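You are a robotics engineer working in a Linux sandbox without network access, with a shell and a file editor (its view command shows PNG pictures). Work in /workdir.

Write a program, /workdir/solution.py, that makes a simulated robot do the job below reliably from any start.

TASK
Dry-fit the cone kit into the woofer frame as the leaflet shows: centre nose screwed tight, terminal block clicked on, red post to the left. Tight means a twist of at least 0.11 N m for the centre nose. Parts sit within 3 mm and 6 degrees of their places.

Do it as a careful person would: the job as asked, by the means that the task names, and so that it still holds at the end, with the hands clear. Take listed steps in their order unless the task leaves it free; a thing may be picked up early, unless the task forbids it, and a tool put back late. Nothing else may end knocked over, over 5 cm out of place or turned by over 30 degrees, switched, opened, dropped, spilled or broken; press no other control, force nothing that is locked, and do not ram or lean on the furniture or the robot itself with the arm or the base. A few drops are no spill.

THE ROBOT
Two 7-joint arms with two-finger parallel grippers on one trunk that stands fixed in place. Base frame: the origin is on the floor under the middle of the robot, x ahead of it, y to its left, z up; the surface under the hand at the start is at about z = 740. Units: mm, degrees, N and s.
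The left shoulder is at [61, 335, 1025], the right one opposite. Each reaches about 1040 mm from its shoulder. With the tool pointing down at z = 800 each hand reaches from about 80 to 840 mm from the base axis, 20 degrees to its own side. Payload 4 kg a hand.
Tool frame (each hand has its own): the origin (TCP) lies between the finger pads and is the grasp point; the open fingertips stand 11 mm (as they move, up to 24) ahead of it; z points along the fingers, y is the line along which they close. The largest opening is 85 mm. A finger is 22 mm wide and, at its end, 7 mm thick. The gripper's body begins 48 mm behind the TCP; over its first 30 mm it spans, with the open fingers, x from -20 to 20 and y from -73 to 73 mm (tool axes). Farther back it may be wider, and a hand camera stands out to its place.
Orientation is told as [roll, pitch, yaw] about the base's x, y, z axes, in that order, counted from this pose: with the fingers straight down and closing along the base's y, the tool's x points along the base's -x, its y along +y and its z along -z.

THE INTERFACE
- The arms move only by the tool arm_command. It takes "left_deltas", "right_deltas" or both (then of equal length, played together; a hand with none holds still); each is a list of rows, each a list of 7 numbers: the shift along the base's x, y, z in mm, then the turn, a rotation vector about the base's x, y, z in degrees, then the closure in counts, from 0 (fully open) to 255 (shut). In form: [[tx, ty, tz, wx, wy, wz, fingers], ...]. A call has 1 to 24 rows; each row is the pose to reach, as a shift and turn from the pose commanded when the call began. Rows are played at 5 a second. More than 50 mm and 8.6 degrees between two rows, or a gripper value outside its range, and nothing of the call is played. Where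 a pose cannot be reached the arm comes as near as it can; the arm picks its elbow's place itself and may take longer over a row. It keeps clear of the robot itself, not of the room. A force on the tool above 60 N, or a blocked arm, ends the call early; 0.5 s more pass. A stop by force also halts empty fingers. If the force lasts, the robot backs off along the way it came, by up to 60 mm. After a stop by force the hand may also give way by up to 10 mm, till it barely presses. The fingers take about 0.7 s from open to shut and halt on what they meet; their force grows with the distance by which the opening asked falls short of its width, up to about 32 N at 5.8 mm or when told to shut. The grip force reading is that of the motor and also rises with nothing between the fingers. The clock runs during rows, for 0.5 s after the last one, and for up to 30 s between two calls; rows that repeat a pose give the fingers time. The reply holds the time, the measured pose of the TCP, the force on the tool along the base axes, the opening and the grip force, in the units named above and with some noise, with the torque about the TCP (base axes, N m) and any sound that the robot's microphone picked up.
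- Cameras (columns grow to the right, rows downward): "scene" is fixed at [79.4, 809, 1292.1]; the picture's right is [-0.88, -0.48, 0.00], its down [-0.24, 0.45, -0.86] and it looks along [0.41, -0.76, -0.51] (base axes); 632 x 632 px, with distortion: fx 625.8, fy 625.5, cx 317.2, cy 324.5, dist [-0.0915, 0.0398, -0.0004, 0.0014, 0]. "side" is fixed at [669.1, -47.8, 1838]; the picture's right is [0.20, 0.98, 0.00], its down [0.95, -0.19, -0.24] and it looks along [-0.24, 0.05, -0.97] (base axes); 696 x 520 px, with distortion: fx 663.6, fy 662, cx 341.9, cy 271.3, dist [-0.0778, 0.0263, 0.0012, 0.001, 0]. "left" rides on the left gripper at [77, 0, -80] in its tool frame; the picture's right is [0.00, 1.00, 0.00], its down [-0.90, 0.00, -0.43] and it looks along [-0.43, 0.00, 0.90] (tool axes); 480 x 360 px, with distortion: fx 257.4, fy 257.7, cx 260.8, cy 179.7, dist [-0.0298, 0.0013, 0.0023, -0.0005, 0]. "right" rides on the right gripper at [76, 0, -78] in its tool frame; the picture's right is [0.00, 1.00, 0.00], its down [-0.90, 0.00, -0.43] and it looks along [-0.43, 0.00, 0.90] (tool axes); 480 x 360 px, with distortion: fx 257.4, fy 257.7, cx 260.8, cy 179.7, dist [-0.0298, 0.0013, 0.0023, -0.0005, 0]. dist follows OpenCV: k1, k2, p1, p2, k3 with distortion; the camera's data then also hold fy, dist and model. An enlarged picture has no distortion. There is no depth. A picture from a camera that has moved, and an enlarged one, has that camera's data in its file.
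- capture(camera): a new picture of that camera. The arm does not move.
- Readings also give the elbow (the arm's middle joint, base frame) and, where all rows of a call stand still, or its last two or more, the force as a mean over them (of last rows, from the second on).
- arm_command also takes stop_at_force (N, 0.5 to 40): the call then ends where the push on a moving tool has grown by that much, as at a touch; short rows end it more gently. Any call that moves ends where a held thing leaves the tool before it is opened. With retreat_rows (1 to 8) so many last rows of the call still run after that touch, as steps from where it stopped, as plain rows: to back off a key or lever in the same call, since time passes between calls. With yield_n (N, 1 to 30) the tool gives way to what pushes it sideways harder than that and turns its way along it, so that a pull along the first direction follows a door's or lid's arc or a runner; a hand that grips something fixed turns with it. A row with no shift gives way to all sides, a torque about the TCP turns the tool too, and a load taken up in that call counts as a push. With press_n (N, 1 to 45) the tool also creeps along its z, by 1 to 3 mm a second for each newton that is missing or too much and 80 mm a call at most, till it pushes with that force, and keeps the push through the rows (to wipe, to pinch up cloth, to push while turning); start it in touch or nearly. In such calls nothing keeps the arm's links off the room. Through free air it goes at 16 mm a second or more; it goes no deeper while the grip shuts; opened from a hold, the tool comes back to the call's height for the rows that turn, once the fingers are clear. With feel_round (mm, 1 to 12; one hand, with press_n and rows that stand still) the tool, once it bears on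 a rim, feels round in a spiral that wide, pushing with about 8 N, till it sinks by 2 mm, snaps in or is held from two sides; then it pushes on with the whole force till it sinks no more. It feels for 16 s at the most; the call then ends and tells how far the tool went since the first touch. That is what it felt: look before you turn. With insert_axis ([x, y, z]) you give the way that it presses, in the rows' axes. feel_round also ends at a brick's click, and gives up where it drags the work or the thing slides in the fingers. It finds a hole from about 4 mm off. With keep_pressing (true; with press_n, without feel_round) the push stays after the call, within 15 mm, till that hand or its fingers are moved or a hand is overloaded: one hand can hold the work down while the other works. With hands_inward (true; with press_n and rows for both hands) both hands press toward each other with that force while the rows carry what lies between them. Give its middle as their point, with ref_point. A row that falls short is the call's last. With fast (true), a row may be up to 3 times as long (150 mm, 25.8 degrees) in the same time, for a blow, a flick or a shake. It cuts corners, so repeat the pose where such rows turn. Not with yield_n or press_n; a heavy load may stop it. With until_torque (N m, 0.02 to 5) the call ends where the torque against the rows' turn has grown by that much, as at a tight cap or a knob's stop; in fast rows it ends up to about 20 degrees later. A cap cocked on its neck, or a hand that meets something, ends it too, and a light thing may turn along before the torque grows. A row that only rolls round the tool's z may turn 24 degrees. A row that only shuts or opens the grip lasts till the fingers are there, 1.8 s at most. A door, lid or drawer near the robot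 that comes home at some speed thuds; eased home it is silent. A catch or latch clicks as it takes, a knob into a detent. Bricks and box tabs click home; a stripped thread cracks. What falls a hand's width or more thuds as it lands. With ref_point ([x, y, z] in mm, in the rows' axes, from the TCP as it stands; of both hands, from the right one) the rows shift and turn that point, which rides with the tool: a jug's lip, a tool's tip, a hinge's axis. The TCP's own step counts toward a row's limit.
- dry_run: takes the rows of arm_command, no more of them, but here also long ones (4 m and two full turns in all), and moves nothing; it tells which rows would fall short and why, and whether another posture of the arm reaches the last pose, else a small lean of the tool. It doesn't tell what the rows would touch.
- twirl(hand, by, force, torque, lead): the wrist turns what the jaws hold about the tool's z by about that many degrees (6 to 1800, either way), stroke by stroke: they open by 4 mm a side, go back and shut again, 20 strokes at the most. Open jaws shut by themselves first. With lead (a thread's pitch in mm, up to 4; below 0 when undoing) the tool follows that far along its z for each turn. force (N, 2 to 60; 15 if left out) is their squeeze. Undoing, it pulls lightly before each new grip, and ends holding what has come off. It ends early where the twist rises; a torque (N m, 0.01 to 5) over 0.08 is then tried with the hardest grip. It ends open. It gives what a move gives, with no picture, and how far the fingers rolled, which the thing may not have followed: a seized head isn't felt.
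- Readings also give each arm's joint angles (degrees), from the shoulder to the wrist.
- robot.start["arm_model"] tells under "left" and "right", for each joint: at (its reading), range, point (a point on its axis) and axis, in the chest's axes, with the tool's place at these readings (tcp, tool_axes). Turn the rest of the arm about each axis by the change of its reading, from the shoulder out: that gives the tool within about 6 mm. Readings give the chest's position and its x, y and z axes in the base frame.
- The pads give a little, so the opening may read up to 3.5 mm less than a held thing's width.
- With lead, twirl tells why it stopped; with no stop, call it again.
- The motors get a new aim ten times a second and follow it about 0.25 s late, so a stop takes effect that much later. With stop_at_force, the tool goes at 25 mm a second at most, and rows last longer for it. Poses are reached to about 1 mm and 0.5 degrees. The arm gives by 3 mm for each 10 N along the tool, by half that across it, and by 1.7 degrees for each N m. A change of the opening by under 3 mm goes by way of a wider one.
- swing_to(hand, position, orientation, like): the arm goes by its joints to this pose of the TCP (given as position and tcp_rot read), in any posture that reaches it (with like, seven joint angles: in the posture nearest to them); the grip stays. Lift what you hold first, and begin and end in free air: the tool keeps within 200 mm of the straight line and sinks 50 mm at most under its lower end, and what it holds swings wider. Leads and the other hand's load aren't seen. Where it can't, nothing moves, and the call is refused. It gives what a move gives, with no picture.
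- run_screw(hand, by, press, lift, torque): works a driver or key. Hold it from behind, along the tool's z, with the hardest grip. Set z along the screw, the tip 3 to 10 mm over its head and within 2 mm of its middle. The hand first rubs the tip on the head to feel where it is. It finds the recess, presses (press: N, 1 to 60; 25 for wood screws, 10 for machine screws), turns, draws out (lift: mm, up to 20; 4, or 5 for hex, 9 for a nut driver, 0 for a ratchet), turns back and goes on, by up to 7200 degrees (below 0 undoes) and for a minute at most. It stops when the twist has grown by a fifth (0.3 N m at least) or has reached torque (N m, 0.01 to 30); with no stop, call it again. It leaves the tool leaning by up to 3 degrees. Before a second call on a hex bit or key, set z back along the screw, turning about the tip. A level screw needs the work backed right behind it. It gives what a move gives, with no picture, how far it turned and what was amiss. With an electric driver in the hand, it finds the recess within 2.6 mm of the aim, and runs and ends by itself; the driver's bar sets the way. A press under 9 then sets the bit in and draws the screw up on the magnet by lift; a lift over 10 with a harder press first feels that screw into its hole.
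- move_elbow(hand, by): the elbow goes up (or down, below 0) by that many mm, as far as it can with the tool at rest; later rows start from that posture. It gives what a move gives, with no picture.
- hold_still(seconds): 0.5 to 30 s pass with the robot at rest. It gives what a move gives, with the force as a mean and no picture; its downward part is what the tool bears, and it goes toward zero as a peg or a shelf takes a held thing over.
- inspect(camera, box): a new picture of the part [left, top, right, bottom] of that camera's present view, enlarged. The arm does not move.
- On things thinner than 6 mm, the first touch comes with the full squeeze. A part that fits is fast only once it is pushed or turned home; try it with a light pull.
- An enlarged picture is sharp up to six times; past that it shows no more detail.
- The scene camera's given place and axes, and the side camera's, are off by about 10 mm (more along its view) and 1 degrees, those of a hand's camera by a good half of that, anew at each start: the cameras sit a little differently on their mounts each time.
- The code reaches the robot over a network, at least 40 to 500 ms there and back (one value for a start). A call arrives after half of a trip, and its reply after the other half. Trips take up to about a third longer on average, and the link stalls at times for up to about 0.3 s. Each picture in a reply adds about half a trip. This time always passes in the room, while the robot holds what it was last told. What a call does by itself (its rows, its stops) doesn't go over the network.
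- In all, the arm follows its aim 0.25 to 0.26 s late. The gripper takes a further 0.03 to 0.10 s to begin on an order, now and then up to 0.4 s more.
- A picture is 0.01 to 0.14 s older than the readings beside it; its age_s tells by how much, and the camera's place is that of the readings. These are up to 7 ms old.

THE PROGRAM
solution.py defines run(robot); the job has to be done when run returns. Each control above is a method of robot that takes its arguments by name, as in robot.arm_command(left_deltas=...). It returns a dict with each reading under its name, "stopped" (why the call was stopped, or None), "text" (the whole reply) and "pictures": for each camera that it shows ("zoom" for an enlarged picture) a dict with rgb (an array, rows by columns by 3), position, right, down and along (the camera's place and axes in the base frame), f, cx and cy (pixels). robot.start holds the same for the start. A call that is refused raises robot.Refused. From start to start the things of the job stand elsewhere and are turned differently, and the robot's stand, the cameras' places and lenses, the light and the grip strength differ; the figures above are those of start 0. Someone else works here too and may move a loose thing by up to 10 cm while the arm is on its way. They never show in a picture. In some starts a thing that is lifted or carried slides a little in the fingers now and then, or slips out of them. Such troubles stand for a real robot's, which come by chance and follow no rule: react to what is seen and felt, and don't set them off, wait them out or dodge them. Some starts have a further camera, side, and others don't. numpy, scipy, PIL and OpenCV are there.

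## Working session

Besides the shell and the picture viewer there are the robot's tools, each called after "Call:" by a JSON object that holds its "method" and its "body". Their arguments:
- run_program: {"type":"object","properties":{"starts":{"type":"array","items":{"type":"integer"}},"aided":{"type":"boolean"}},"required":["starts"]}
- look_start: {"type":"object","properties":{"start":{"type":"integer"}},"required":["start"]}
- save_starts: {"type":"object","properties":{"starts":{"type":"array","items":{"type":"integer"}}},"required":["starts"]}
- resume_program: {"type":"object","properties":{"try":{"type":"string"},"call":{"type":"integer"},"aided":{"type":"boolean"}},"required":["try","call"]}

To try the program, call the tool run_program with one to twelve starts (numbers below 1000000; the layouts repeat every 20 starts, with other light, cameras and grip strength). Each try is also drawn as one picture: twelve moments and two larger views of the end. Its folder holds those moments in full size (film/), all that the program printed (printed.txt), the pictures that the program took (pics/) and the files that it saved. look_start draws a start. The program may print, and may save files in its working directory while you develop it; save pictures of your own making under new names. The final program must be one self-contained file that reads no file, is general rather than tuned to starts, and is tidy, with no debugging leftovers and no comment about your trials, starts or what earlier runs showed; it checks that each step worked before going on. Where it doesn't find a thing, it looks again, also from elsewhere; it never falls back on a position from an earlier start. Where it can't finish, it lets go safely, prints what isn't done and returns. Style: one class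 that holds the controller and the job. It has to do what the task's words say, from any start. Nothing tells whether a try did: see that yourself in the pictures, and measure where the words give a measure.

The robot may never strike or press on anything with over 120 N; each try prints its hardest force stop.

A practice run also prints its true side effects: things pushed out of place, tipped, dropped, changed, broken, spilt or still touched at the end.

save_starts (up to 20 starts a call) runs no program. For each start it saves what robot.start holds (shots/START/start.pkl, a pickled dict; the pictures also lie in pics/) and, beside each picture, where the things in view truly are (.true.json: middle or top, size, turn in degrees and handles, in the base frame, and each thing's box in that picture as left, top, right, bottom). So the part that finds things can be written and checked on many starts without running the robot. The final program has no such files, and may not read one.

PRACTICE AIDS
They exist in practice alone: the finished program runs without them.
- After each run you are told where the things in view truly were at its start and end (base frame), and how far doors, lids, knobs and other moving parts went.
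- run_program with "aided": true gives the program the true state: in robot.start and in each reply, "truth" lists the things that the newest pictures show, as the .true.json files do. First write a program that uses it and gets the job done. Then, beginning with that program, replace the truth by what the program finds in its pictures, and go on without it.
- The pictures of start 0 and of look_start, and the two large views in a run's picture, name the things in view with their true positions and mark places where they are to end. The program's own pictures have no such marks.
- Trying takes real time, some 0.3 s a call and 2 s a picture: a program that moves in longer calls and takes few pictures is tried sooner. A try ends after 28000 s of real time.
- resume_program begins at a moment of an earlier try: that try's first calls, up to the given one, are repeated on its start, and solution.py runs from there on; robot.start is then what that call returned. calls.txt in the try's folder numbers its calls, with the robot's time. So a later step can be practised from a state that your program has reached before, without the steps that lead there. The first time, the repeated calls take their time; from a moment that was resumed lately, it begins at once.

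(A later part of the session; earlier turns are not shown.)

```bash
cd /workdir && cat src/p2.py
```

```text
# ---------------------------------------------------------------- the frame, the leaflet and the kit

RIM_RADIUS, RIM_Z, POST_Z = 79.0, 78.0, 84.0
PIN_RADIUS, TAB_Z = 96.0, 71.5
ARC_INNER, ARC_OUTER, ARC_HALF_ANGLE = 64.2, 75.7, 42.0
ARC_MIDDLE = (ARC_INNER + ARC_OUTER) / 2
LEAFLET_HALF_WIDTH, LEAFLET_SLOPE = 210.0, np.array([193.0, 0.0, 265.0])


def frame_shape(empty):
    """The frame, with its tab toward -x."""
    corners = [(-80, 16.8, TAB_Z), (-105, 16.8, TAB_Z), (-105, -16.8, TAB_Z), (-80, -16.8, TAB_Z)]
    edges = [ring(RIM_RADIUS, z, WARM, side, (-165, 165), count=160) for z, side in ((RIM_Z, -1), (73, 1))]
    for start, end in zip(corners, corners[1:]):
        edges += [line(start, end, WARM, -1, 16), line(start - 2 * UP, end - 2 * UP, WARM, 1, 16)]
    for angle in range(0, 360, 60) if empty else ():
        window = (angle + 11, angle + 49)
        edges += [ring(63.15, 71, -WARM, -1, window, count=14), ring(63.15, 73.3, -WARM, 1, window, count=14)]
    return shape(edges)


def arc_shape():
    """A gasket, bulging toward +x; the origin is under the middle of its strip."""
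    edges, span, middle = [], (-ARC_HALF_ANGLE + 1, ARC_HALF_ANGLE - 1), (-ARC_MIDDLE, 0)
    for z, side in ((9.6, -1), (0, 1)):
        edges += [ring(ARC_OUTER, z, -ORANGE, side, span, middle, 30),
                  ring(ARC_INNER, z, ORANGE, -side, span, middle, 30)]
        for angle, radii in ((ARC_HALF_ANGLE, (ARC_OUTER, ARC_INNER)), (-ARC_HALF_ANGLE, (ARC_INNER, ARC_OUTER))):
            edges.append(line(*(heading(angle) * radius + [*middle, z] for radius in radii), -ORANGE, side, 14))
    return shape(edges)


def block_shape():
    """The terminal block, with its red post toward +y."""
    edges = []
    for z, post_z, side in ((15.6, 20.3, -1), (0, 16.3, 1)):
        corners = [(7.8, -15.7, z), (7.8, 15.7, z), (-7.8, 15.7, z), (-7.8, -15.7, z), (7.8, -15.7, z)]
        edges += [line(start, end, LIGHT, side) for start, end in zip(corners, corners[1:])]
        edges += [ring(4.5, post_z, -RED, side, middle=(0, 8), count=36),
                  ring(4.5, post_z, -LIGHT, side, middle=(0, -8), count=36)]
    return shape(edges)


def kit_part(name, model, body, colour, area, **measures):
    """A part: its edge model, points on its surface, the test for its colour and its area seen from above.

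    Among the measures, width is what the fingers grip, tips their height over the foot and spare their
    extra opening. closing, for a part that is not round, is the bearing along which they close.
    entry, inside and seat are the foot's heights where it meets the work, where it has surely gone in and
    where it rests; play is how far off it still goes in, and leeway how far off it may be seen when fitted.
    trust weighs its model against others, and ends are two patches of which the first is the redder.
    """
    defaults = {"closing": None, "play": 0.8, "leeway": 3.2, "trust": 1.0, "ends": (), "righted": None,
                "fitted_model": model, "height": body[:, 2].max(), "radius": norm(body[:, :2]).max()}
    return SimpleNamespace(name=name, model=model, body=body, colour=colour, area=area, **{**defaults, **measures})


def fallen(part, model, hold, area, width, ends=(), yaw=0.0, pitch=90.0, trust=0.9):
    """A part that has fallen over: turned by yaw, then tipped toward +x by pitch.

    Its origin is under the point hold mm from its foot. righted is its pose when tipped back about that point,
    far enough for it to settle on its next face.
    """
    def resting(tip):
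        turned = pose_of([0, 0, 0], pitch=tip) @ pose_of([0, 0, -hold], yaw)
        return shifted(turned, -apply(turned, part.body)[:, 2].min() * UP)

    rest = resting(pitch)
    return kit_part(part.name, placed(model, rest), apply(rest, part.body), part.colour, area, width=width, tips=3,
                    spare=16, closing=90, trust=trust, ends=[apply(rest, end) for end in ends],
                    righted=resting(max(pitch - 77, 0)) @ np.linalg.inv(rest))


EMPTY_FRAME, FRAME, ARC_SHAPE = frame_shape(True), frame_shape(False), arc_shape()
FRAME_BODY = np.vstack([revolved([(RIM_RADIUS, RIM_Z), (RIM_RADIUS, 70), (60, 50), (45, 30), (45, 10), (5, POST_Z)]),
                        cuboid((-105, -17, 70), (-79, 17, 78))])
COIL_BODY = revolved([(13.9, 0), (13.9, 12), (13.3, 35), (13.3, 46), (13.3, 57.3)])
NOSE_BODY = revolved([(11.3, 0), (11.3, 23), (10.6, 28), (8.6, 33), (5.2, 38), (1.4, 41)])
TREBLE_BODY = revolved([(15.3, 0), (15.3, 10), (26, 20.4)])
BLOCK_BOX = cuboid((-7.8, -15.7, 0), (7.8, 15.7, 15.6))
RED_POST, WHITE_POST = (revolved([(4.5, 15.6), (4.5, 20.3)]) + [0, side, 0] for side in (8, -8))

COIL = kit_part(
    "voice coil", shape([ring(11.9, 57.3, LIGHT)], [(COIL_BODY, -ORANGE)]), COIL_BODY, "orange", (400, 2400),
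    fitted_model=shape([ring(11.3, 57.3, WARM), ring(13.3, 57.3, -WARM, -1)]),
    width=26.1, tips=34, spare=16, entry=71, inside=66, seat=12)
SPIDER = kit_part(
    "spider ring", shape([ring(14.3, 11.6, LIGHT), ring(16.5, 11.6, -LIGHT)],
                         [(revolved([(36, 0), (36, 2.4)]), -ORANGE)]),
    revolved([(36, 0), (36, 2.4), (16.5, 11.6)]), "yellow", (1800, 5500),
    width=32.6, tips=5, spare=14, entry=70, inside=66, seat=36)
WOOFER = kit_part(
    "woofer cone", shape([], [(revolved([(71.8, 25.6), (71.8, 27.1)]), LIGHT)]),
    revolved([(16.3, 0), (72, 25), (72, 26.5), (58, 30)]), "black", (9000, 21000),
    width=32.8, tips=10.5, spare=7, entry=70, inside=66, seat=48)
TREBLE = kit_part(
    "treble cone", shape([ring(26.0, 20.4, -LIGHT), ring(14.1, 10, LIGHT)]), TREBLE_BODY, "cream", (900, 4200),
    width=50.6, tips=9, spare=16, entry=70, inside=67, seat=64)
NOSE = kit_part(
    "centre nose", shape([], [(NOSE_BODY, ANY)]), NOSE_BODY, "grey", (90, 1100),
    width=22.4, tips=15, spare=16, entry=84, inside=81, seat=78.2)
ARC = kit_part(
    "gasket arc", ARC_SHAPE, ARC_SHAPE.edges[:, :3], "orange", (800, 2400),
    width=13, tips=4.8, spare=14, closing=0, entry=78, inside=76.3, seat=75, play=1.6, leeway=2.5)
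BLOCK = kit_part(
    "terminal block", block_shape(), np.vstack([BLOCK_BOX, RED_POST[::6], WHITE_POST[::6]]), "red and black",
    (300, 1300), width=31.9, tips=4.5, spare=14, closing=90, entry=78, inside=73, seat=71.3)
NOSE_TIGHT_Z = 72.0

STEPS = [COIL, SPIDER, WOOFER, TREBLE, NOSE, ARC, ARC, ARC, ARC, BLOCK]
KIT = {part.name: part for part in STEPS}
WINDING = heading(np.linspace(125, 235, 24)) * 13 + 12 * UP
LYING_COIL = shape([edge(WINDING, np.cross(UP, WINDING) / 13, UP, LIGHT)],
                   [(revolved([(13.3, 0), (13.3, 12), (13, 56.4)]), -RED)])
TUMBLED_BLOCK = shape([], [(BLOCK_BOX, LIGHT), (RED_POST, -RED), (WHITE_POST, WARM)])
FALLEN = [
    fallen(COIL, LYING_COIL, 29, (900, 2600), COIL.width, (WINDING - 6 * UP, WINDING + 38 * UP)),
    fallen(NOSE, NOSE.model, 15.5, (90, 1300), NOSE.width),
    fallen(TREBLE, shape([], [(TREBLE_BODY, ANY)]), 20, (500, 3500), TREBLE.width, pitch=62),
    *(fallen(BLOCK, TUMBLED_BLOCK, 10, (200, 1300), width, (RED_POST, WHITE_POST), yaw)
      for width, yaw in ((BLOCK.width, 0), (BLOCK.width, 180), (15.9, 90), (15.9, 270))),
    fallen(BLOCK, shape([], [(BLOCK_BOX, LIGHT)]), 8, (300, 1300), BLOCK.width, pitch=180, trust=0.6)]


# ---------------------------------------------------------------- finding things

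def disc(radius):
    return cv2.getStructuringElement(cv2.MORPH_ELLIPSE, (2 * max(int(round(radius)), 1) + 1,) * 2)


def colour_masks(view):
    """Which pixels have the table's colour, and which that of each kind of part."""
    if view.masks is not None:
        return view.masks
    red, green, blue = np.moveaxis(np.log(view.image + 8), -1, 0)
    warm, ruddy, light = red - blue - 0.42, red - green - 0.145, green - np.log(180)
    scale = view.focal[0] / (view.pose[2, 3] - TABLE_Z)
    table = (abs(warm) < 0.15) & (abs(ruddy) < 0.1) & (light > -1.1)
    smooth = cv2.GaussianBlur(light, (0, 0), max(0.5, 0.5 * scale))
    sharp = np.hypot(*np.gradient(smooth)) * scale > 0.028
    plain = cv2.erode(np.uint8(table), disc(4 * scale)) > 0
    masks = {
        "orange": (warm > 0.2) & (ruddy > 0.14),
        "yellow": (warm > 0.35) & (ruddy < 0.2 * warm),
        "black": (warm < -0.22) & (light < -0.4),
        "cream": cv2.morphologyEx(np.uint8(sharp & plain), cv2.MORPH_CLOSE, disc(6 * scale)),
        "grey": (cv2.GaussianBlur(warm, (0, 0), scale) < -0.1) & (light > -1.0),
        "red and black": (warm < -0.15) | (ruddy > 0.3) | (light < -1.1),
        "table": table}
    view.masks = {colour: np.uint8(mask) for colour, mask in masks.items()}
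    return view.masks


def colours_at(view, pose, points):
    return sample(view.image, project(view, apply(pose, points))[None])[0].T + 4


def has_colour(view, part, pose):
    """False where an orange or dark part's pose shows nothing of that colour: the frame's edges can match a model."""
    red, green, _ = colours_at(view, pose, part.body)
    shares = {"orange": np.mean(red > 1.3 * green) / 0.06, "red and black": np.mean(green < 85) / 0.4}
    return shares.get(part.colour, 1.0) >= 1.0


def doubt(view, part, pose):
    """By how much a match counts for less because the colours don't bear it out."""
    redness = [np.log(red / green).mean() for red, green, _ in (colours_at(view, pose, end) for end in part.ends)]
    wrong_way = np.clip(1 - (redness[0] - redness[1]) / 0.12, 0, 1) if redness else 0
    return 0.4 * wrong_way + (not has_colour(view, part, pose))


def on_level(view, pixels, z):
    """The points at height z that are seen at these pixels of a picture without distortion."""
    rays = np.append((pixels - view.centre) / view.focal, np.ones_like(pixels[..., :1]), -1) @ view.pose[:3, :3].T
    return view.pose[:3, 3] + rays * (z - view.pose[2, 3]) / rays[..., 2:]


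def blobs(view, part, table_z):
    """The outlines of patches that have the part's colour and size and lie on the table."""
    masks = colour_masks(view)
    scale = view.focal[0] / (view.pose[2, 3] - table_z)
    for contour in cv2.findContours(masks[part.colour], cv2.RETR_LIST, cv2.CHAIN_APPROX_NONE)[0]:
        pixels = contour[:, 0].astype(float)
        if len(pixels) < 8 or cv2.contourArea(contour, True) > 0 or not in_picture(view, pixels).all():
            continue
        points = on_level(view, pixels, table_z + part.height / 2)
        if not part.area[0] < cv2.contourArea(np.float32(points[:, :2])) < part.area[1]:
            continue
        patch = cv2.drawContours(np.zeros_like(masks["table"]), [contour], -1, 1, -1)
        around = cv2.dilate(patch, disc(12 * scale)) > cv2.dilate(patch, disc(4 * scale))
        if masks["table"][around].mean() > 0.55:
            yield points


def pale_discs(view, part, table_z):
    """The outlines of discs of the part's size that have the table's colour but are a little lighter."""
    middle = on_level(view, np.array(view.image.shape[1::-1]) / 2, table_z + part.height)
    colours, points, seen = plan_view(view, middle, 400, 1.5)
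    table = sample(colour_masks(view)["table"], project(view, points))
    slopes = np.gradient(np.log(colours @ LIGHT + 8))
    offsets = np.meshgrid(*[np.arange(-30, 31, 1.5)] * 2, indexing="ij")
    band = abs(np.hypot(*offsets) - part.radius) < 1.2
    score = -sum(cv2.filter2D(seen * table * slope / (np.hypot(*slopes) + 0.02), -1, band * offset / band.sum())
                 for slope, offset in zip(slopes, offsets)) / part.radius
    for spot in points[(score > 0.3) & (score == cv2.dilate(score, disc(15)))]:
        yield spot + part.radius * heading(np.arange(0, 360, 30.0))


def find_parts(view, part, table_z):
    """The parts of that kind that rest on the table in this view, as pairs of pose and quality."""
    for points in (pale_discs if part is TREBLE else blobs)(view, part, table_z):
        middle, size, turn = cv2.minAreaRect(np.float32(points[:, :2]))
        if part.closing is None:
            starts = round_about(pose_of([*middle, table_z]), 5)
        else:
            inset = (part.body.min(0) + part.body.max(0)) / 2 * [1, 1, 0]
            turn += 90 * (size[0] > size[1])
            flips = (-15, 0, 15, 165, 180, 195) if part.righted is None else range(0, 360, 18)
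            starts = [pose_of([*middle, table_z], turn + flip) @ pose_of(-inset) for flip in flips]
        spread = [8, 8, 0, 0, 0, 0 if part.closing is None else 10]
        fits = (fit_model(view, part.model, start, spread, (5, 3, 1.5, 0.8)) for start in starts)
        yield max(((pose, quality - doubt(view, part, pose)) for pose, quality in fits), key=lambda fit: fit[1])


def find_frame(view, middle, half, model, scales=(1.0,), yaws=range(-21, 22, 7)):
    """The frame's pose and quality. Its rim is a band that lacks the table's colour, with table round it."""
    step = 2.0
    colours, points, seen = plan_view(view, middle + RIM_Z * UP, half + 90, step)
    warm = np.log((colours[..., 0] + 8) / (colours[..., 2] + 8)) - 0.42
    table = np.where(seen, np.clip(1.6 - abs(warm) / 0.16, 0, 1), 0.5).astype(np.float32)
    radius = np.hypot(*np.meshgrid(*[np.arange(-100, 101, step)] * 2))
    best, spot = -np.inf, None
    for scale in scales:
        band, outside = ((radius > low * scale) & (radius < high * scale) for low, high in ((70, 78), (80, 87)))
        score = cv2.filter2D(table, -1, np.float32(outside / outside.sum() - band / band.sum()))
        score[abs(points - middle)[..., :2].max(-1) > half] = -1
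        if score.max() > best:
            best, eye = score.max(), view.pose[:3, 3]
            spot = eye + (points[np.unravel_index(score.argmax(), score.shape)] - eye) / scale
    spread = [5, 5, 10 * (len(scales) > 1), 0, 0, 5]
    pose, quality = best_fit(view, model, [pose_of(spot - RIM_Z * UP, yaw) for yaw in yaws], spread)
    return pose, min(quality, best + 0.2)


def find_leaflet(views, frame):
    """The pose of the middle of the leaflet's foot: a grey board behind the frame. None without one."""
    across = np.linspace(-195, 195, 14)[:, None] * [0, 1, 0]
    rising = np.linspace(0.05, 0.3, 5)[:, None] * LEAFLET_SLOPE
    inside, outside = (np.vstack([across + [margin, 0, 0], *(rising + [0, side * (LEAFLET_HALF_WIDTH - margin), 0]
                                                             for side in (1, -1))]) for margin in (6, -6))
    tables = [np.float32(colour_masks(view)["table"]) for view in views]

    def contrast(spots, yaw):
        total, count = 0.0, 1e-6
        for view, table in zip(views, tables):
            first, second = (project(view, spots[:, None] + apply(pose_of([0, 0, 0], yaw), points))
                             for points in (inside, outside))
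            seen = in_picture(view, first) & in_picture(view, second)
            total, count = total + seen * (sample(table, second) - sample(table, first)), count + seen
        return (total / count).mean(1)

    spots = cuboid(frame[:3, 3] + [100, -260, 0], frame[:3, 3] + [380, 260, 0], 6.0)
    scores = {yaw: contrast(spots, yaw) for yaw in range(-12, 13, 2)}
    yaw = max(scores, key=lambda turn: scores[turn].max())
    return pose_of(spots[scores[yaw].argmax()], yaw) if scores[yaw].max() > 0.4 else None


def calibrate(views, sightings):
    """The camera's mount and the frame's pose that explain all views of the empty frame."""
    start = pose_of([*np.mean([pose[:2, 3] for pose in sightings], 0), TABLE_Z], yaw_of(sightings[0]))
    spread = np.array([6, 6, 12, 0.7, 0.7, 0.7, 30, 30, 3, 0, 0, 10])
    values = np.zeros(12)
    matches = [match_edges(view, EMPTY_FRAME, pose, 1.5) for view, pose in zip(views, sightings)]

    def residuals(trial):
        for view in views:
            view.pose = nudged(view.given, trial[:6])
        return np.concatenate([misfit(match, nudged(start, trial[6:])) for match in matches])

    for softness in (30, 3):
        values = robust_solve(residuals, values, spread, softness)
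    for reach in (2, 1, 1, 1):
        if reach == 1 and abs(values[8]) < 3.5:
            values[8] = spread[8] = 0       # the views tell the table's height less well than it is known
        residuals(values)
        matches = [match_edges(view, EMPTY_FRAME, nudged(start, values[6:]), reach) for view in views]
        values = robust_solve(residuals, values, spread, 0.5)
    return values[:6], nudged(start, values[6:]), np.median(abs(residuals(values)))
```

```bash
cd /workdir && sed -n 1,480p src/p3.py
```

```text
# ---------------------------------------------------------------- the hand's shape

SIDE = {"left": 1, "right": -1}
OTHER = {"left": "right", "right": "left"}
WRIST_BEHIND_TCP = 309.5
WRIST_NEAREST, WRIST_FARTHEST = 245.0, 722.0      # from the shoulder
FINGER_HALF_WIDTH = 11.0
EASY_POSTURE = [5, 15, -10, 80, 3, 85, 80]        # joint angles: elbow up, wrist in the middle of its range


def tip_reach(opening):
    """How far the fingertips stand ahead of the TCP."""
    return np.interp(opening, [0, 9, 18, 35, 52, 70, 85], [24.0, 24.4, 24.2, 23.2, 20.6, 16.2, 11.0])


def wrist_of(tool):
    return apply(tool, [0, 0, -WRIST_BEHIND_TCP])


def hand_boxes(opening):
    """The hand in tool axes, as boxes with rounded edges: low corner, high corner and radius."""
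    inner, tip, half = opening / 2, tip_reach(opening), FINGER_HALF_WIDTH
    knuckle = max(inner + 31, 55)
    return [((-half, inner, tip - 40), (half, inner + 8, tip), 0),
            ((-half, -inner - 8, tip - 40), (half, -inner, tip), 0),
            ((-18, -inner - 24, -50), (18, inner + 24, tip - 36), 0),
            ((-20, -knuckle, -90), (20, knuckle, -48), 0),
            ((0, 0, -400), (0, 0, -118), 47),
            ((82, 0, -90), (82, 0, -90), 22),
            ((40, -46, -175), (72, 46, -140), 0),
            ((-62, -20, -135), (-40, 20, -90), 0)]


def clearance(tool, boxes, obstacles):
    """The least distance between boxes that ride on the tool and the obstacles' points."""
    points = apply(np.linalg.inv(tool), obstacles)
    return min(norm(points - np.clip(points, low, high)).min() - radius for low, high, radius in boxes)


def lowest(tool, boxes):
    """The height of the lowest point of boxes that ride on the tool."""
    return tool[2, 3] + min(np.minimum(tool[2, :3] * low, tool[2, :3] * high).sum() - radius
                            for low, high, radius in boxes)


def leaflet_body():
    """Points on the leaning board and on the two open ends of its stand."""
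    sheet = cuboid((0, -LEAFLET_HALF_WIDTH, 0), (LEAFLET_SLOPE[0], LEAFLET_HALF_WIDTH, 0), 9.0)
    sheet[:, 2] = sheet[:, 0] * LEAFLET_SLOPE[2] / LEAFLET_SLOPE[0]
    ends = sheet[abs(sheet[:, 1]) == LEAFLET_HALF_WIDTH]
    return np.vstack([sheet, *(ends * [1, 1, share] for share in np.arange(0, 1, 0.1))])


def coordinates(tool, near):
    """A tool pose as x, y, z, yaw, pitch and roll, with the yaw wound to within half a turn of near."""
    roll, pitch, yaw = Rotation.from_matrix(tool[:3, :3] @ TOOL_DOWN).as_euler("xyz", degrees=True)
    return np.array([*tool[:3, 3], near + wrapped(yaw - near), pitch, roll])


def tool_at(point):
    return tool_pose(point[:3], *point[3:])


def grip_pose(part, yaw, pitch=0.0, roll=0.0):
    """The tool pose, in the part's axes, that grips it at its origin; leaning, the tips keep off the table."""
    tool = tool_pose([0, 0, part.tips], yaw, pitch, roll) @ pose_of([0, 0, -tip_reach(part.width)])
    fingers = hand_boxes(part.width + part.spare)[:2]
    return shifted(tool, max(0, part.tips - 2 - lowest(tool, fingers)) * UP)


def grips_for(part, slanted):
    """Ways to grip a part, in its own axes, each with a cost that is zero for the plain ones.

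    Slanted grips only pinch it, whichever way it lies.
    """
    spots = [(np.eye(4), 0)]
    if part is ARC:
        spots += [(pose_of(ARC_MIDDLE * (heading(angle) - [1, 0, 0]), angle), 6 + abs(angle) / 6)
                  for angle in (-24.0, -12.0, 12.0, 24.0)]
    if slanted:
        turns = [(yaw, pitch, 0) for yaw in range(0, 360, 15) for pitch in (-45, -30, 30, 45)]
    elif part.closing is None:
        turns = [(yaw, 0, 0) for yaw in range(0, 360, 15)]
    else:
        turns = [(part.closing + flip, pitch, roll) for flip in (90, -90)
                 for pitch, roll in ((0, 0), (-20, 0), (20, 0), (0, -10), (0, 10))]
    return [(spot @ grip_pose(part, yaw, pitch, roll), cost + (0.2 if slanted else 0.8) * abs(pitch) + 1.7 * abs(roll))
            for spot, cost in spots for yaw, pitch, roll in turns]


def thing(part, pose, quality=1.0):
    return SimpleNamespace(part=part, pose=pose, quality=quality)


def body_of(item):
    return apply(item.pose, item.part.body)


# ---------------------------------------------------------------- the robot and its job

GENTLE, FIRM = 3.0, 7.5                           # by how much the opening falls short: to carry, to push
PINCH_SPARE = 32.0                                # the extra opening for a part that lies askew to the fingers
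BLOCKED = -70.0                                   # a grip with less merit can't be had
THREAD_PITCH, THREAD_TURNS = 1.0, 5.9
NOSE_TORQUE, NOSE_TORQUE_ENOUGH = 0.18, 0.13      # N m
SELF_SEATING = (COIL, SPIDER, WOOFER, TREBLE)     # once over the centre post, they drop into their seats


class WooferJob:
    """The controller and the job. A RuntimeError means that the job cannot go on."""

    def __init__(self, robot):
        start = robot.start
        self.robot, self.state = robot, start
        self.aim = {hand: self.reading(hand) for hand in SIDE}
        self.opening = {hand: 85.0 for hand in SIDE}
        self.mount = {hand: np.zeros(6) for hand in SIDE}
        self.balance = {hand: np.ones(3) for hand in SIDE}
        self.camera_seat = {hand: np.linalg.inv(self.tool(hand)) @ self.view_of(hand, start["pictures"][hand]).given
                            for hand in SIDE}
        self.shoulder = {hand: np.add(start["chest position"], start["arm_model"][hand]["point"][1]) for hand in SIDE}
        self.hand = None            # the hand at work; the other one is parked
        self.load = None            # the part in its fingers, in tool axes
        self.loose = []             # the parts still to be fitted, in the base frame
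        self.fitted = []            # the parts in place, in the frame's axes
        self.frame = {}             # the frame's pose as each hand's own readings give it
        self.fixtures = np.zeros((0, 3))
        self.table = None           # the corners of an area that is surely table
        self.bad_grips = []         # hands and tool poses that did not get their part
        self.sounds = ""
        np.set_printoptions(suppress=True, linewidth=200)  #D

    # ------------------------------------------------------------ moving

    def reading(self, hand):
        """The measured tool pose. Its yaw counts whole turns of the wrist, as the last joint tells them."""
        position = np.array(self.state[hand + "_position"], float)
        roll, pitch, yaw = self.state[hand + "_tcp_rot"]
        forearm = wrist_of(tool_pose(position, yaw, pitch, roll)) - self.state[hand + "_elbow"]
        last_joint = self.state[hand + "_joint angles"][6]
        wound = np.degrees(np.arctan2(forearm[1], forearm[0])) + SIDE[hand] * (180 - last_joint)
        return np.array([*position, wound + wrapped(yaw - wound), pitch, roll])

    def tool(self, hand):
        return tool_at(self.reading(hand))

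    def easy_yaw(self, hand, position):
        """The yaw at which the wrist is in the middle of its range; it turns 155 degrees either way."""
        away = position - self.shoulder[hand]
        return np.degrees(np.arctan2(away[1], away[0])) + SIDE[hand] * 174

    def within_reach(self, hand, tool):
        """The tool pose, leaning about its TCP as far as the arm's reach makes necessary."""
        axis = np.cross(tool[:3, 3] - self.shoulder[hand], UP)
        lean = cv2.Rodrigues(np.radians(0.25) * axis / norm(axis))[0]
        tool = tool.copy()
        for _ in range(140):
            reach = norm(wrist_of(tool) - self.shoulder[hand])
            if WRIST_NEAREST <= reach <= WRIST_FARTHEST:
                break
            tool[:3, :3] = (lean if reach > WRIST_FARTHEST else lean.T) @ tool[:3, :3]
        return tool

    def lean_for(self, hand, tool):
        return tilt_of(np.linalg.inv(tool) @ self.within_reach(hand, tool))

    def merit(self, hand, tool, boxes, obstacles, wish=None):
        """How good a tool pose is: its room up to 20 mm, less the lean and the turn that it takes."""
        leaning, easy = self.within_reach(hand, tool), self.easy_yaw(hand, tool[:3, 3])
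        sideways, lean = np.degrees(norm((leaning - tool)[:3, 1:3].T))
        yaw = coordinates(tool, easy)[3]
        turn = abs(yaw - (self.aim[hand][3] if wish is None else wish))
        room = clearance(leaning, boxes, obstacles)
        return (min(room, 20) + 3 * min(room - 4, 0) - 0.01 * turn - 0.3 * lean - 2 * sideways
                - 100 * (room < 1 or abs(yaw - easy) > 156))

    def accept(self, reply):
        self.state = reply
        self.sounds += str(reply.get("heard") or "")

    def play(self, hand, path, **options):
        """Sends one call's rows and follows the commanded pose. True if nothing stopped the call."""
        start = self.aim[hand]
        closure = np.interp(self.opening[hand], [0, 9, 18.3, 35, 52.3, 85], [255, 230, 200, 150, 100, 0])
        turns = [Rotation.from_matrix(tool_at(point)[:3, :3] @ tool_at(start)[:3, :3].T) for point in path]
        rows = [[*(point - start)[:3], *turn.as_rotvec(degrees=True), closure] for point, turn in zip(path, turns)]
        self.accept(self.robot.arm_command(**{hand + "_deltas": np.array(rows).tolist()}, **options))
        now, way, text = self.reading(hand), path[-1] - start, self.state["text"]
        if "row's line" in text and norm(way[:3]) > 1:
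            self.aim[hand] = start + way * ((now - start)[:3] @ way[:3]) / (way[:3] @ way[:3])
        elif self.state["stopped"] or "commanded pose" in text:
            self.aim[hand] = now
            if not options or 'left the tool' in text: print('   STOP', hand, self.state['t'], now.round(1), self.state[hand + '_width'], self.state['stopped'], self.state.get('heard'))  #D
        elif "press_n" in options:
            self.aim[hand] = now - np.append(0.3 * self.state[hand + "_contact_force"][2] * UP, np.zeros(3))
        else:
            at_rest = len(path) > 1 and np.array_equal(path[-1], path[-2])
            self.aim[hand] = path[-1] + at_rest * np.where(abs(now - path[-1]) > 2.5, 1.0, 0.25) * (now - path[-1])
            if at_rest and abs(now - path[-1]).max() > 3.5: print('   OFF', hand, self.state['t'], (now - path[-1]).round(1), self.state[hand + '_joint angles'])  #D
        self.ext = getattr(self, 'ext', [0, 0]); self.ext = [min(self.ext[0], self.state['right_elbow'][1]), max(self.ext[1], abs(self.state[hand + '_joint angles'][6]))]  #D
        return not self.state["stopped"]

    def raise_elbow(self, hand):
        """Brings the elbow back up where it has swung out to the side, toward a wall for example."""
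        axis = wrist_of(self.tool(hand)) - self.shoulder[hand]
        axis /= norm(axis)
        upper_arm = self.state[hand + "_elbow"] - self.shoulder[hand]
        spoke = upper_arm - axis * (upper_arm @ axis)
        highest = norm(spoke) * norm(axis[:2])
        if spoke[2] < min(0.85 * highest, highest - 12):
            e = np.array(self.state[hand + '_elbow'])  #D
            self.accept(self.robot.move_elbow(hand=hand, by=highest - spoke[2] - 3))
            print('   ELBOW', hand, self.state['t'], e, round(highest - spoke[2]), self.state[hand + '_elbow'], (self.reading(hand) - self.aim[hand]).round(1), self.state['stopped'])  #D

    def is_twisted(self, hand):
        """Whether the shoulder or the wrist is turned over, so that the arm is near the end of its range."""
        angles = self.state[hand + "_joint angles"]
        return max(abs(angles[0]), abs(angles[4])) > 115

    def restore_posture(self, hand):
        """Swings the arm into its easy posture, high above the table."""
        print('   UNFLIP', hand, self.state['t'], self.state[hand + '_joint angles'])  #D
        self.move(hand, np.array([*self.aim[hand][:2], 1080, self.aim[hand][3], 0, 0]))
        for aside in (250, 100, 400):
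            with suppress(self.robot.Refused):
                self.accept(self.robot.swing_to(hand=hand, position=[450, SIDE[hand] * aside, 1080],
                                                orientation=[0, 0, SIDE[hand] * 90], like=EASY_POSTURE))
                break
        self.aim[hand] = self.reading(hand)
        print('   UNFLIPPED', aside, self.state['t'], self.state[hand + '_joint angles'], self.state['stopped'])  #D

    def move(self, hand, goal, step=38.0, rest=1, **options):
        """Goes straight to goal, a tool pose or its coordinates. True if nothing stopped it."""
        start = self.aim[hand]
        goal = coordinates(goal, start[3]) if goal.ndim == 2 else goal
        way = goal - start
        length = max(norm(way[:3]) / step, abs(way[3:]).sum() / 7.8)
        calls = int(max(length / 19, norm(way[:3]) / 340, norm(way[4:]) / 28)) + 1
        count = int(length / calls) + 1
        speeds = np.ones(count) if options or length < 1 else np.array([0.4, *np.ones(count - 1), 0.45, 0.15])
        for call in range(calls):
            if norm((wrist_of(tool_at(goal)) - wrist_of(tool_at(start)))[:2]) > 60:
                self.raise_elbow(hand)
            shares = (call + np.cumsum(speeds) / speeds.sum()) / calls
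            points = [start + share * way for share in shares]
            path = [coordinates(self.within_reach(hand, tool_at(point)), point[3]) for point in points]
            if not self.play(hand, path + path[-1:] * rest * (call == calls - 1), **options):
                return False
        return True

    def settle(self, hand, tool):
        """Goes to a tool pose close by, and again while the arm stands off to the side."""
        for _ in range(3):
            if not self.move(hand, tool, step=10) or norm((self.tool(hand) - tool)[:2, 3]) < 0.7:
                break

    def rise(self, hand, by, **options):
        return self.move(hand, shifted(tool_at(self.aim[hand]), by * UP), **options)

    def set_fingers(self, hand, opening):
        self.opening[hand] = opening
        self.play(hand, [self.aim[hand]])

    def obstacles(self, hand, but=None):
        on_frame = np.vstack([FRAME_BODY, *map(body_of, self.fitted)])
        return np.vstack([self.fixtures, apply(self.frame[hand], on_frame),
                          *(body_of(item) for item in self.loose if item is not but)])

    def outline_of_hand(self, hand):
        boxes = hand_boxes(max(self.opening[hand], self.state[hand + "_width"]))
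        if self.load:
            boxes.append((body_of(self.load).min(0), body_of(self.load).max(0), 0))
        return boxes

    def carrying_height(self, hand, tool):
        """The TCP's height at which the hand, turned like tool, passes over the frame and all on it."""
        top = max([POST_Z, *(body_of(item)[:, 2].max() for item in self.fitted)])
        return self.frame[hand][2, 3] + top + 22 + tool[2, 3] - lowest(tool, self.outline_of_hand(hand))

    def travel(self, hand, tool, rest=2):
        """Goes up, across and down to a tool pose, by the first way that keeps clear of all that is known.

        Below the carrying height it feels its way down. True if it got there.
        """
        if self.is_twisted(hand):
            self.restore_posture(hand)
        goal = coordinates(tool, self.easy_yaw(hand, tool[:3, 3]))
        boxes, obstacles = self.outline_of_hand(hand), self.obstacles(hand)
        floor = max(self.carrying_height(hand, end) for end in (tool, self.tool(hand)))
        best, way = -np.inf, None
        for higher, nearer in ((0, 0), (0, 70), (60, 0), (60, 70), (0, 150), (60, 150), (190, 70)):
            first, last = (np.array([*end[:2], max(end[2], floor + higher), *end[3:]]) for end in (self.aim[hand], goal))
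            detour = [np.array([max(min(end[0], 400), end[0] - nearer), *end[1:]]) for end in (first, last)]
            stops = [first, *detour, last]
            points = np.vstack([np.linspace(a, b, 24 if norm(b - a) else 1) for a, b in zip(stops, stops[1:])])
            room = np.array([clearance(tool_at(point), boxes, obstacles) for point in points])
            if room.min() > best:
                best, way = room.min(), stops
            if room.min() >= min(16, room[0] - 1, room[-1] - 1):
                break
        if best < 16 or higher or nearer: print('   way', higher, nearer, round(best))  #D
        for stop, before in zip(way, [self.aim[hand], *way]):
            if norm(stop - before) > 0.01 and not self.move(hand, stop, rest=rest * (norm(stop - goal) < 0.01)):
                return False
        if way[-1][2] > goal[2] and not self.move(hand, goal, step=6, rest=rest, stop_at_force=6):
            return False
        return norm((self.reading(hand) - goal)[:3]) < 15

    def park(self, hand):
        self.opening[hand] = 85.0
        aside = np.clip(self.frame[hand][1, 3] + SIDE[hand] * 400, -420, 420)
        self.travel(hand, tool_pose([400, aside, 1010], SIDE[hand] * 90), rest=0)

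    def take_turn(self, hand):
        """Lets this hand work, with the other one out of the way."""
        if self.hand != hand:
            self.park(OTHER[hand])
            self.hand = hand

    def hand_for(self, position):
        """The hand that reaches this place and the frame with less lean, or else with less ado."""
        def effort(hand):
            away = (self.frame[hand][:3, 3] - self.shoulder[hand]) * [1, 1, 0]
            far_side = self.frame[hand][:3, 3] + ARC_MIDDLE * away / norm(away) + 105 * UP
            misses = sum(each == hand and norm((tool[:3, 3] - position)[:2]) < 40 for each, tool in self.bad_grips)
            return (1000 * self.lean_for(hand, tool_pose(position + 30 * UP)) - SIDE[hand] * position[1]
                    + 300 * self.lean_for(hand, tool_pose(far_side)) + 200 * (hand != self.hand) + 900 * (misses // 2))

        return min(SIDE, key=effort)

    # ------------------------------------------------------------ looking

    def view_of(self, hand, picture):
        return make_view(picture, self.mount[hand], self.balance[hand])

    def zoom(self, hand, box):
        self.zooms = getattr(self, 'zooms', -1) + 1  #D
        reply = self.robot.inspect(camera=hand, box=[int(round(side)) for side in box])
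        self.last_truth = reply.get('truth', [])  #D
        return reply["pictures"]["zoom"]

    def photo(self, hand, points, margin):
        """A view from the hand's camera, enlarged to show the points and so many mm round them."""
        whole = self.view_of(hand, self.robot.start["pictures"][hand])
        whole.pose = nudged(self.tool(hand) @ self.camera_seat[hand], self.mount[hand])
        size = np.array(whole.image.shape[1::-1], float)
        pixels = project(whole, points[:, None] + margin * heading(np.arange(0, 360, 30.0))).reshape(-1, 2)
        low, high = pixels.min(0), pixels.max(0)
        half = size * np.clip(((high - low) / size).max(), 1 / 5, 1) / 2
        spot = np.clip((low + high) / 2, half, size - half)
        return self.view_of(hand, self.zoom(hand, [*(spot - half), *(spot + half)]))

    def look_at(self, hand, point, radius, distance, ahead, aside=0.0, pitch=0.0, yaw=None):
        """Takes the camera to where point lies that far off, so many degrees ahead and aside, for a view."""
        sight = np.array([-np.tan(np.radians(ahead)), np.tan(np.radians(aside)), 1.0])
        offset = distance * sight / norm(sight) + CAMERA_IN_TOOL
        yaw = self.aim[hand][3] if yaw is None else yaw
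        self.opening[hand], obstacles = 85.0, self.obstacles(hand)
        tools = [tool_pose(point, yaw + turn, pitch) @ pose_of(-offset) for turn in np.arange(-180, 180, 15)]
        self.travel(hand, max(tools, key=lambda tool: self.merit(hand, tool, hand_boxes(85), obstacles, yaw)))
        return self.photo(hand, point[None], radius)

    def shade(self, hand, behind_load=False):
        """A test for points that the fingers, and if asked their load, hide from the camera."""
        tool, width = self.tool(hand), self.state[hand + "_width"]
        to_tool = np.linalg.inv(tool)

        def hidden(view, points):
            shares = np.linspace(0, 0.8, 60)[:, None, None]
            x, y, z = np.moveaxis(apply(to_tool, points + shares * (view.pose[:3, 3] - points)), -1, 0)
            back = tip_reach(width) - z
            covered = ((abs(x) < 12.5 + 8 * (back > 36)) & (back > -1.5) & (abs(y) < width / 2 + 10 + 0.6 * back)
                       & (abs(y) > (width / 2 - 1) * (back < 45))).any(0)
            return covered | behind(view, points, apply(tool, body_of(self.load))) if behind_load else covered

        return hidden

    def survey(self):
        """Views of the whole table: each hand looks from its own side and from the middle."""
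        views = {}
        for hand in SIDE:
            self.opening[hand] = 85.0
            self.rise(hand, max(0, 1000 - self.aim[hand][2]), rest=0)
            if self.is_twisted(hand):
                self.restore_posture(hand)
            self.move(hand, np.array([500, SIDE[hand] * 310, 1110, SIDE[hand] * 90, 0, 0]), rest=2)
        for hand in SIDE:
            pictures = []
            for aside in (310, 30):
                self.move(hand, np.array([500, SIDE[hand] * aside, 1110, SIDE[hand] * 90, 0, 0]), rest=2)
                pictures += [self.zoom(hand, box) for box in ((0, 0, 330, 250), (150, 0, 480, 250))]
            if hand == "left":
                self.move(hand, np.array([400, 400, 1050, 90, 0, 0]), rest=0)
            table = [plan_view(view, np.array([500, view.pose[1, 3], TABLE_Z]), 130, 6)
                     for view in (self.view_of(hand, picture) for picture in pictures)]
            self.balance[hand] *= TABLE_RGB / np.median(np.vstack([colours[seen] for colours, _, seen in table]), 0)
            views[hand] = [self.view_of(hand, picture) for picture in pictures]
        self.hand = "right"
        return views

    def calibrate_hand(self, hand):
        """Finds how the hand's camera is mounted, from views of the empty frame. True if they agree."""
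        self.take_turn(hand)
        views, sightings, middle = [], [], self.frame[hand][:3, 3]
        for yaw, distance, ahead, aside, pitch in ((70, 260, 14, -20, 0), (60, 210, 14, 20, 22), (150, 260, 14, 20, 0),
                                                   (210, 210, 14, -18, -10), (125, 165, 18, 0, 0)):
            view = self.look_at(hand, middle + RIM_Z * UP, 115, distance, ahead, aside, pitch, SIDE[hand] * yaw)
            pose, quality = find_frame(view, middle, 36, EMPTY_FRAME, np.arange(0.86, 1.15, 0.04))
            self.qs = getattr(self, 'qs', []) + [round(float(quality), 2)]  #D
            if quality > 0.3:
                views.append(view)
                sightings.append(pose)
        if len(views) < 4:
            return False
        mount, frame, error = calibrate(views, sightings)
        print('MOUNT', hand, mount.round(2).tolist(), 'FRAME', frame[:3, 3].round(2).tolist(), round(yaw_of(frame), 2), round(error, 3), self.qs[-5:])  #D
        if error < 0.6:
            self.mount[hand], self.frame[hand] = mount, frame
        return error < 0.6

    def missing(self, part):
        known = sum(item.part.name == part.name for item in self.loose + self.fitted)
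        return sum(step.name == part.name for step in STEPS) - known

    def note_parts(self, views, kinds):
        """Adds parts of these kinds that rest on the table to the loose ones, the best matches first."""
        frame = self.frame[self.hand][:3, 3]
        found = [thing(part, pose, quality * part.trust) for part in kinds for view in views
                 for pose, quality in find_parts(view, part, frame[2]) if quality > 0.45]
        for item in sorted(found, key=lambda item: (item.part.name == NOSE.name, -item.quality)):
            spot, points = item.pose[:3, 3], body_of(item)[::4, None, :2]
            taken = any(norm(other.pose[:3, 3] - spot) < 12 or norm(points - body_of(other)[:, :2]).min() < 1.5
                        for other in self.loose)
            if self.missing(item.part) and not taken and norm(spot - frame) > 55 and abs(spot[1] - frame[1]) < 530:
                self.loose.append(item)

    def get_bearings(self):
        """Finds the frame and the leaflet, calibrates both cameras and lists the parts."""
        for _ in range(3):
            views = self.survey()
            both = views["left"] + views["right"]
            frame, quality = max((find_frame(view, np.array([500, 0, TABLE_Z]), 240, EMPTY_FRAME, (0.96, 1.0, 1.04))
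                                  for view in both), key=lambda fit: fit[1])
            frame[2, 3] = TABLE_Z
            self.frame = {hand: frame for hand in SIDE}
            leaflet = find_leaflet(both, frame)
            if leaflet is not None:
                self.fixtures = apply(leaflet, leaflet_body())
            if quality > 0.35 and all(self.calibrate_hand(hand) for hand in ("right", "left")):
                break
        else:
            raise RuntimeError("the frame was not found")
        for hand in SIDE:
            for view in views[hand]:
                view.pose = nudged(view.given, self.mount[hand])
        self.note_parts(both, KIT.values())
        self.table = cv2.convexHull(np.float32(self.obstacles(self.hand)[len(self.fixtures):, :2]))
        print('LOOSE', self.state['t'], [(i.part.name[:6], *i.pose[:2, 3].round().astype(int).tolist(), round(float(i.quality), 2)) for i in self.loose], leaflet is not None and leaflet[:2, 3].round())  #D

    def frame_model(self):
        """The frame as it looks now. The clamped treble cone and the block make up for the edges that are hidden."""
        edges = [FRAME.edges, *(placed(BLOCK.model, item.pose).edges for item in self.fitted if item.part is BLOCK)]
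        if any(item.part is NOSE for item in self.fitted):
            edges.append(ring(TREBLE.radius, TREBLE.seat + TREBLE.height, -LIGHT, count=96))
        return shape(edges, covers=[body_of(item) for item in self.fitted if item.part in (NOSE, ARC)])

    def update_frame(self, hand, pose):
        change = pose[:3, 3] - self.frame[hand][:3, 3]
        self.frame = {each: pose_of(self.frame[each][:3, 3] + change, yaw_of(pose)) for each in SIDE}

    def see_frame(self, hand, side=0):
        """Measures the frame anew with the empty hand, looking round for it if it has moved. Gives the view.

        The tab shows best at a side of the picture: side 0 takes the smaller turn of the hand, 1 the larger.
        """
        yaws = yaw_of(self.frame[hand]) + SIDE[hand] * np.array([90, 270])
        yaw = sorted(yaws, key=lambda each: abs(each - self.aim[hand][3]))[side]
        for attempt in range(4):
```

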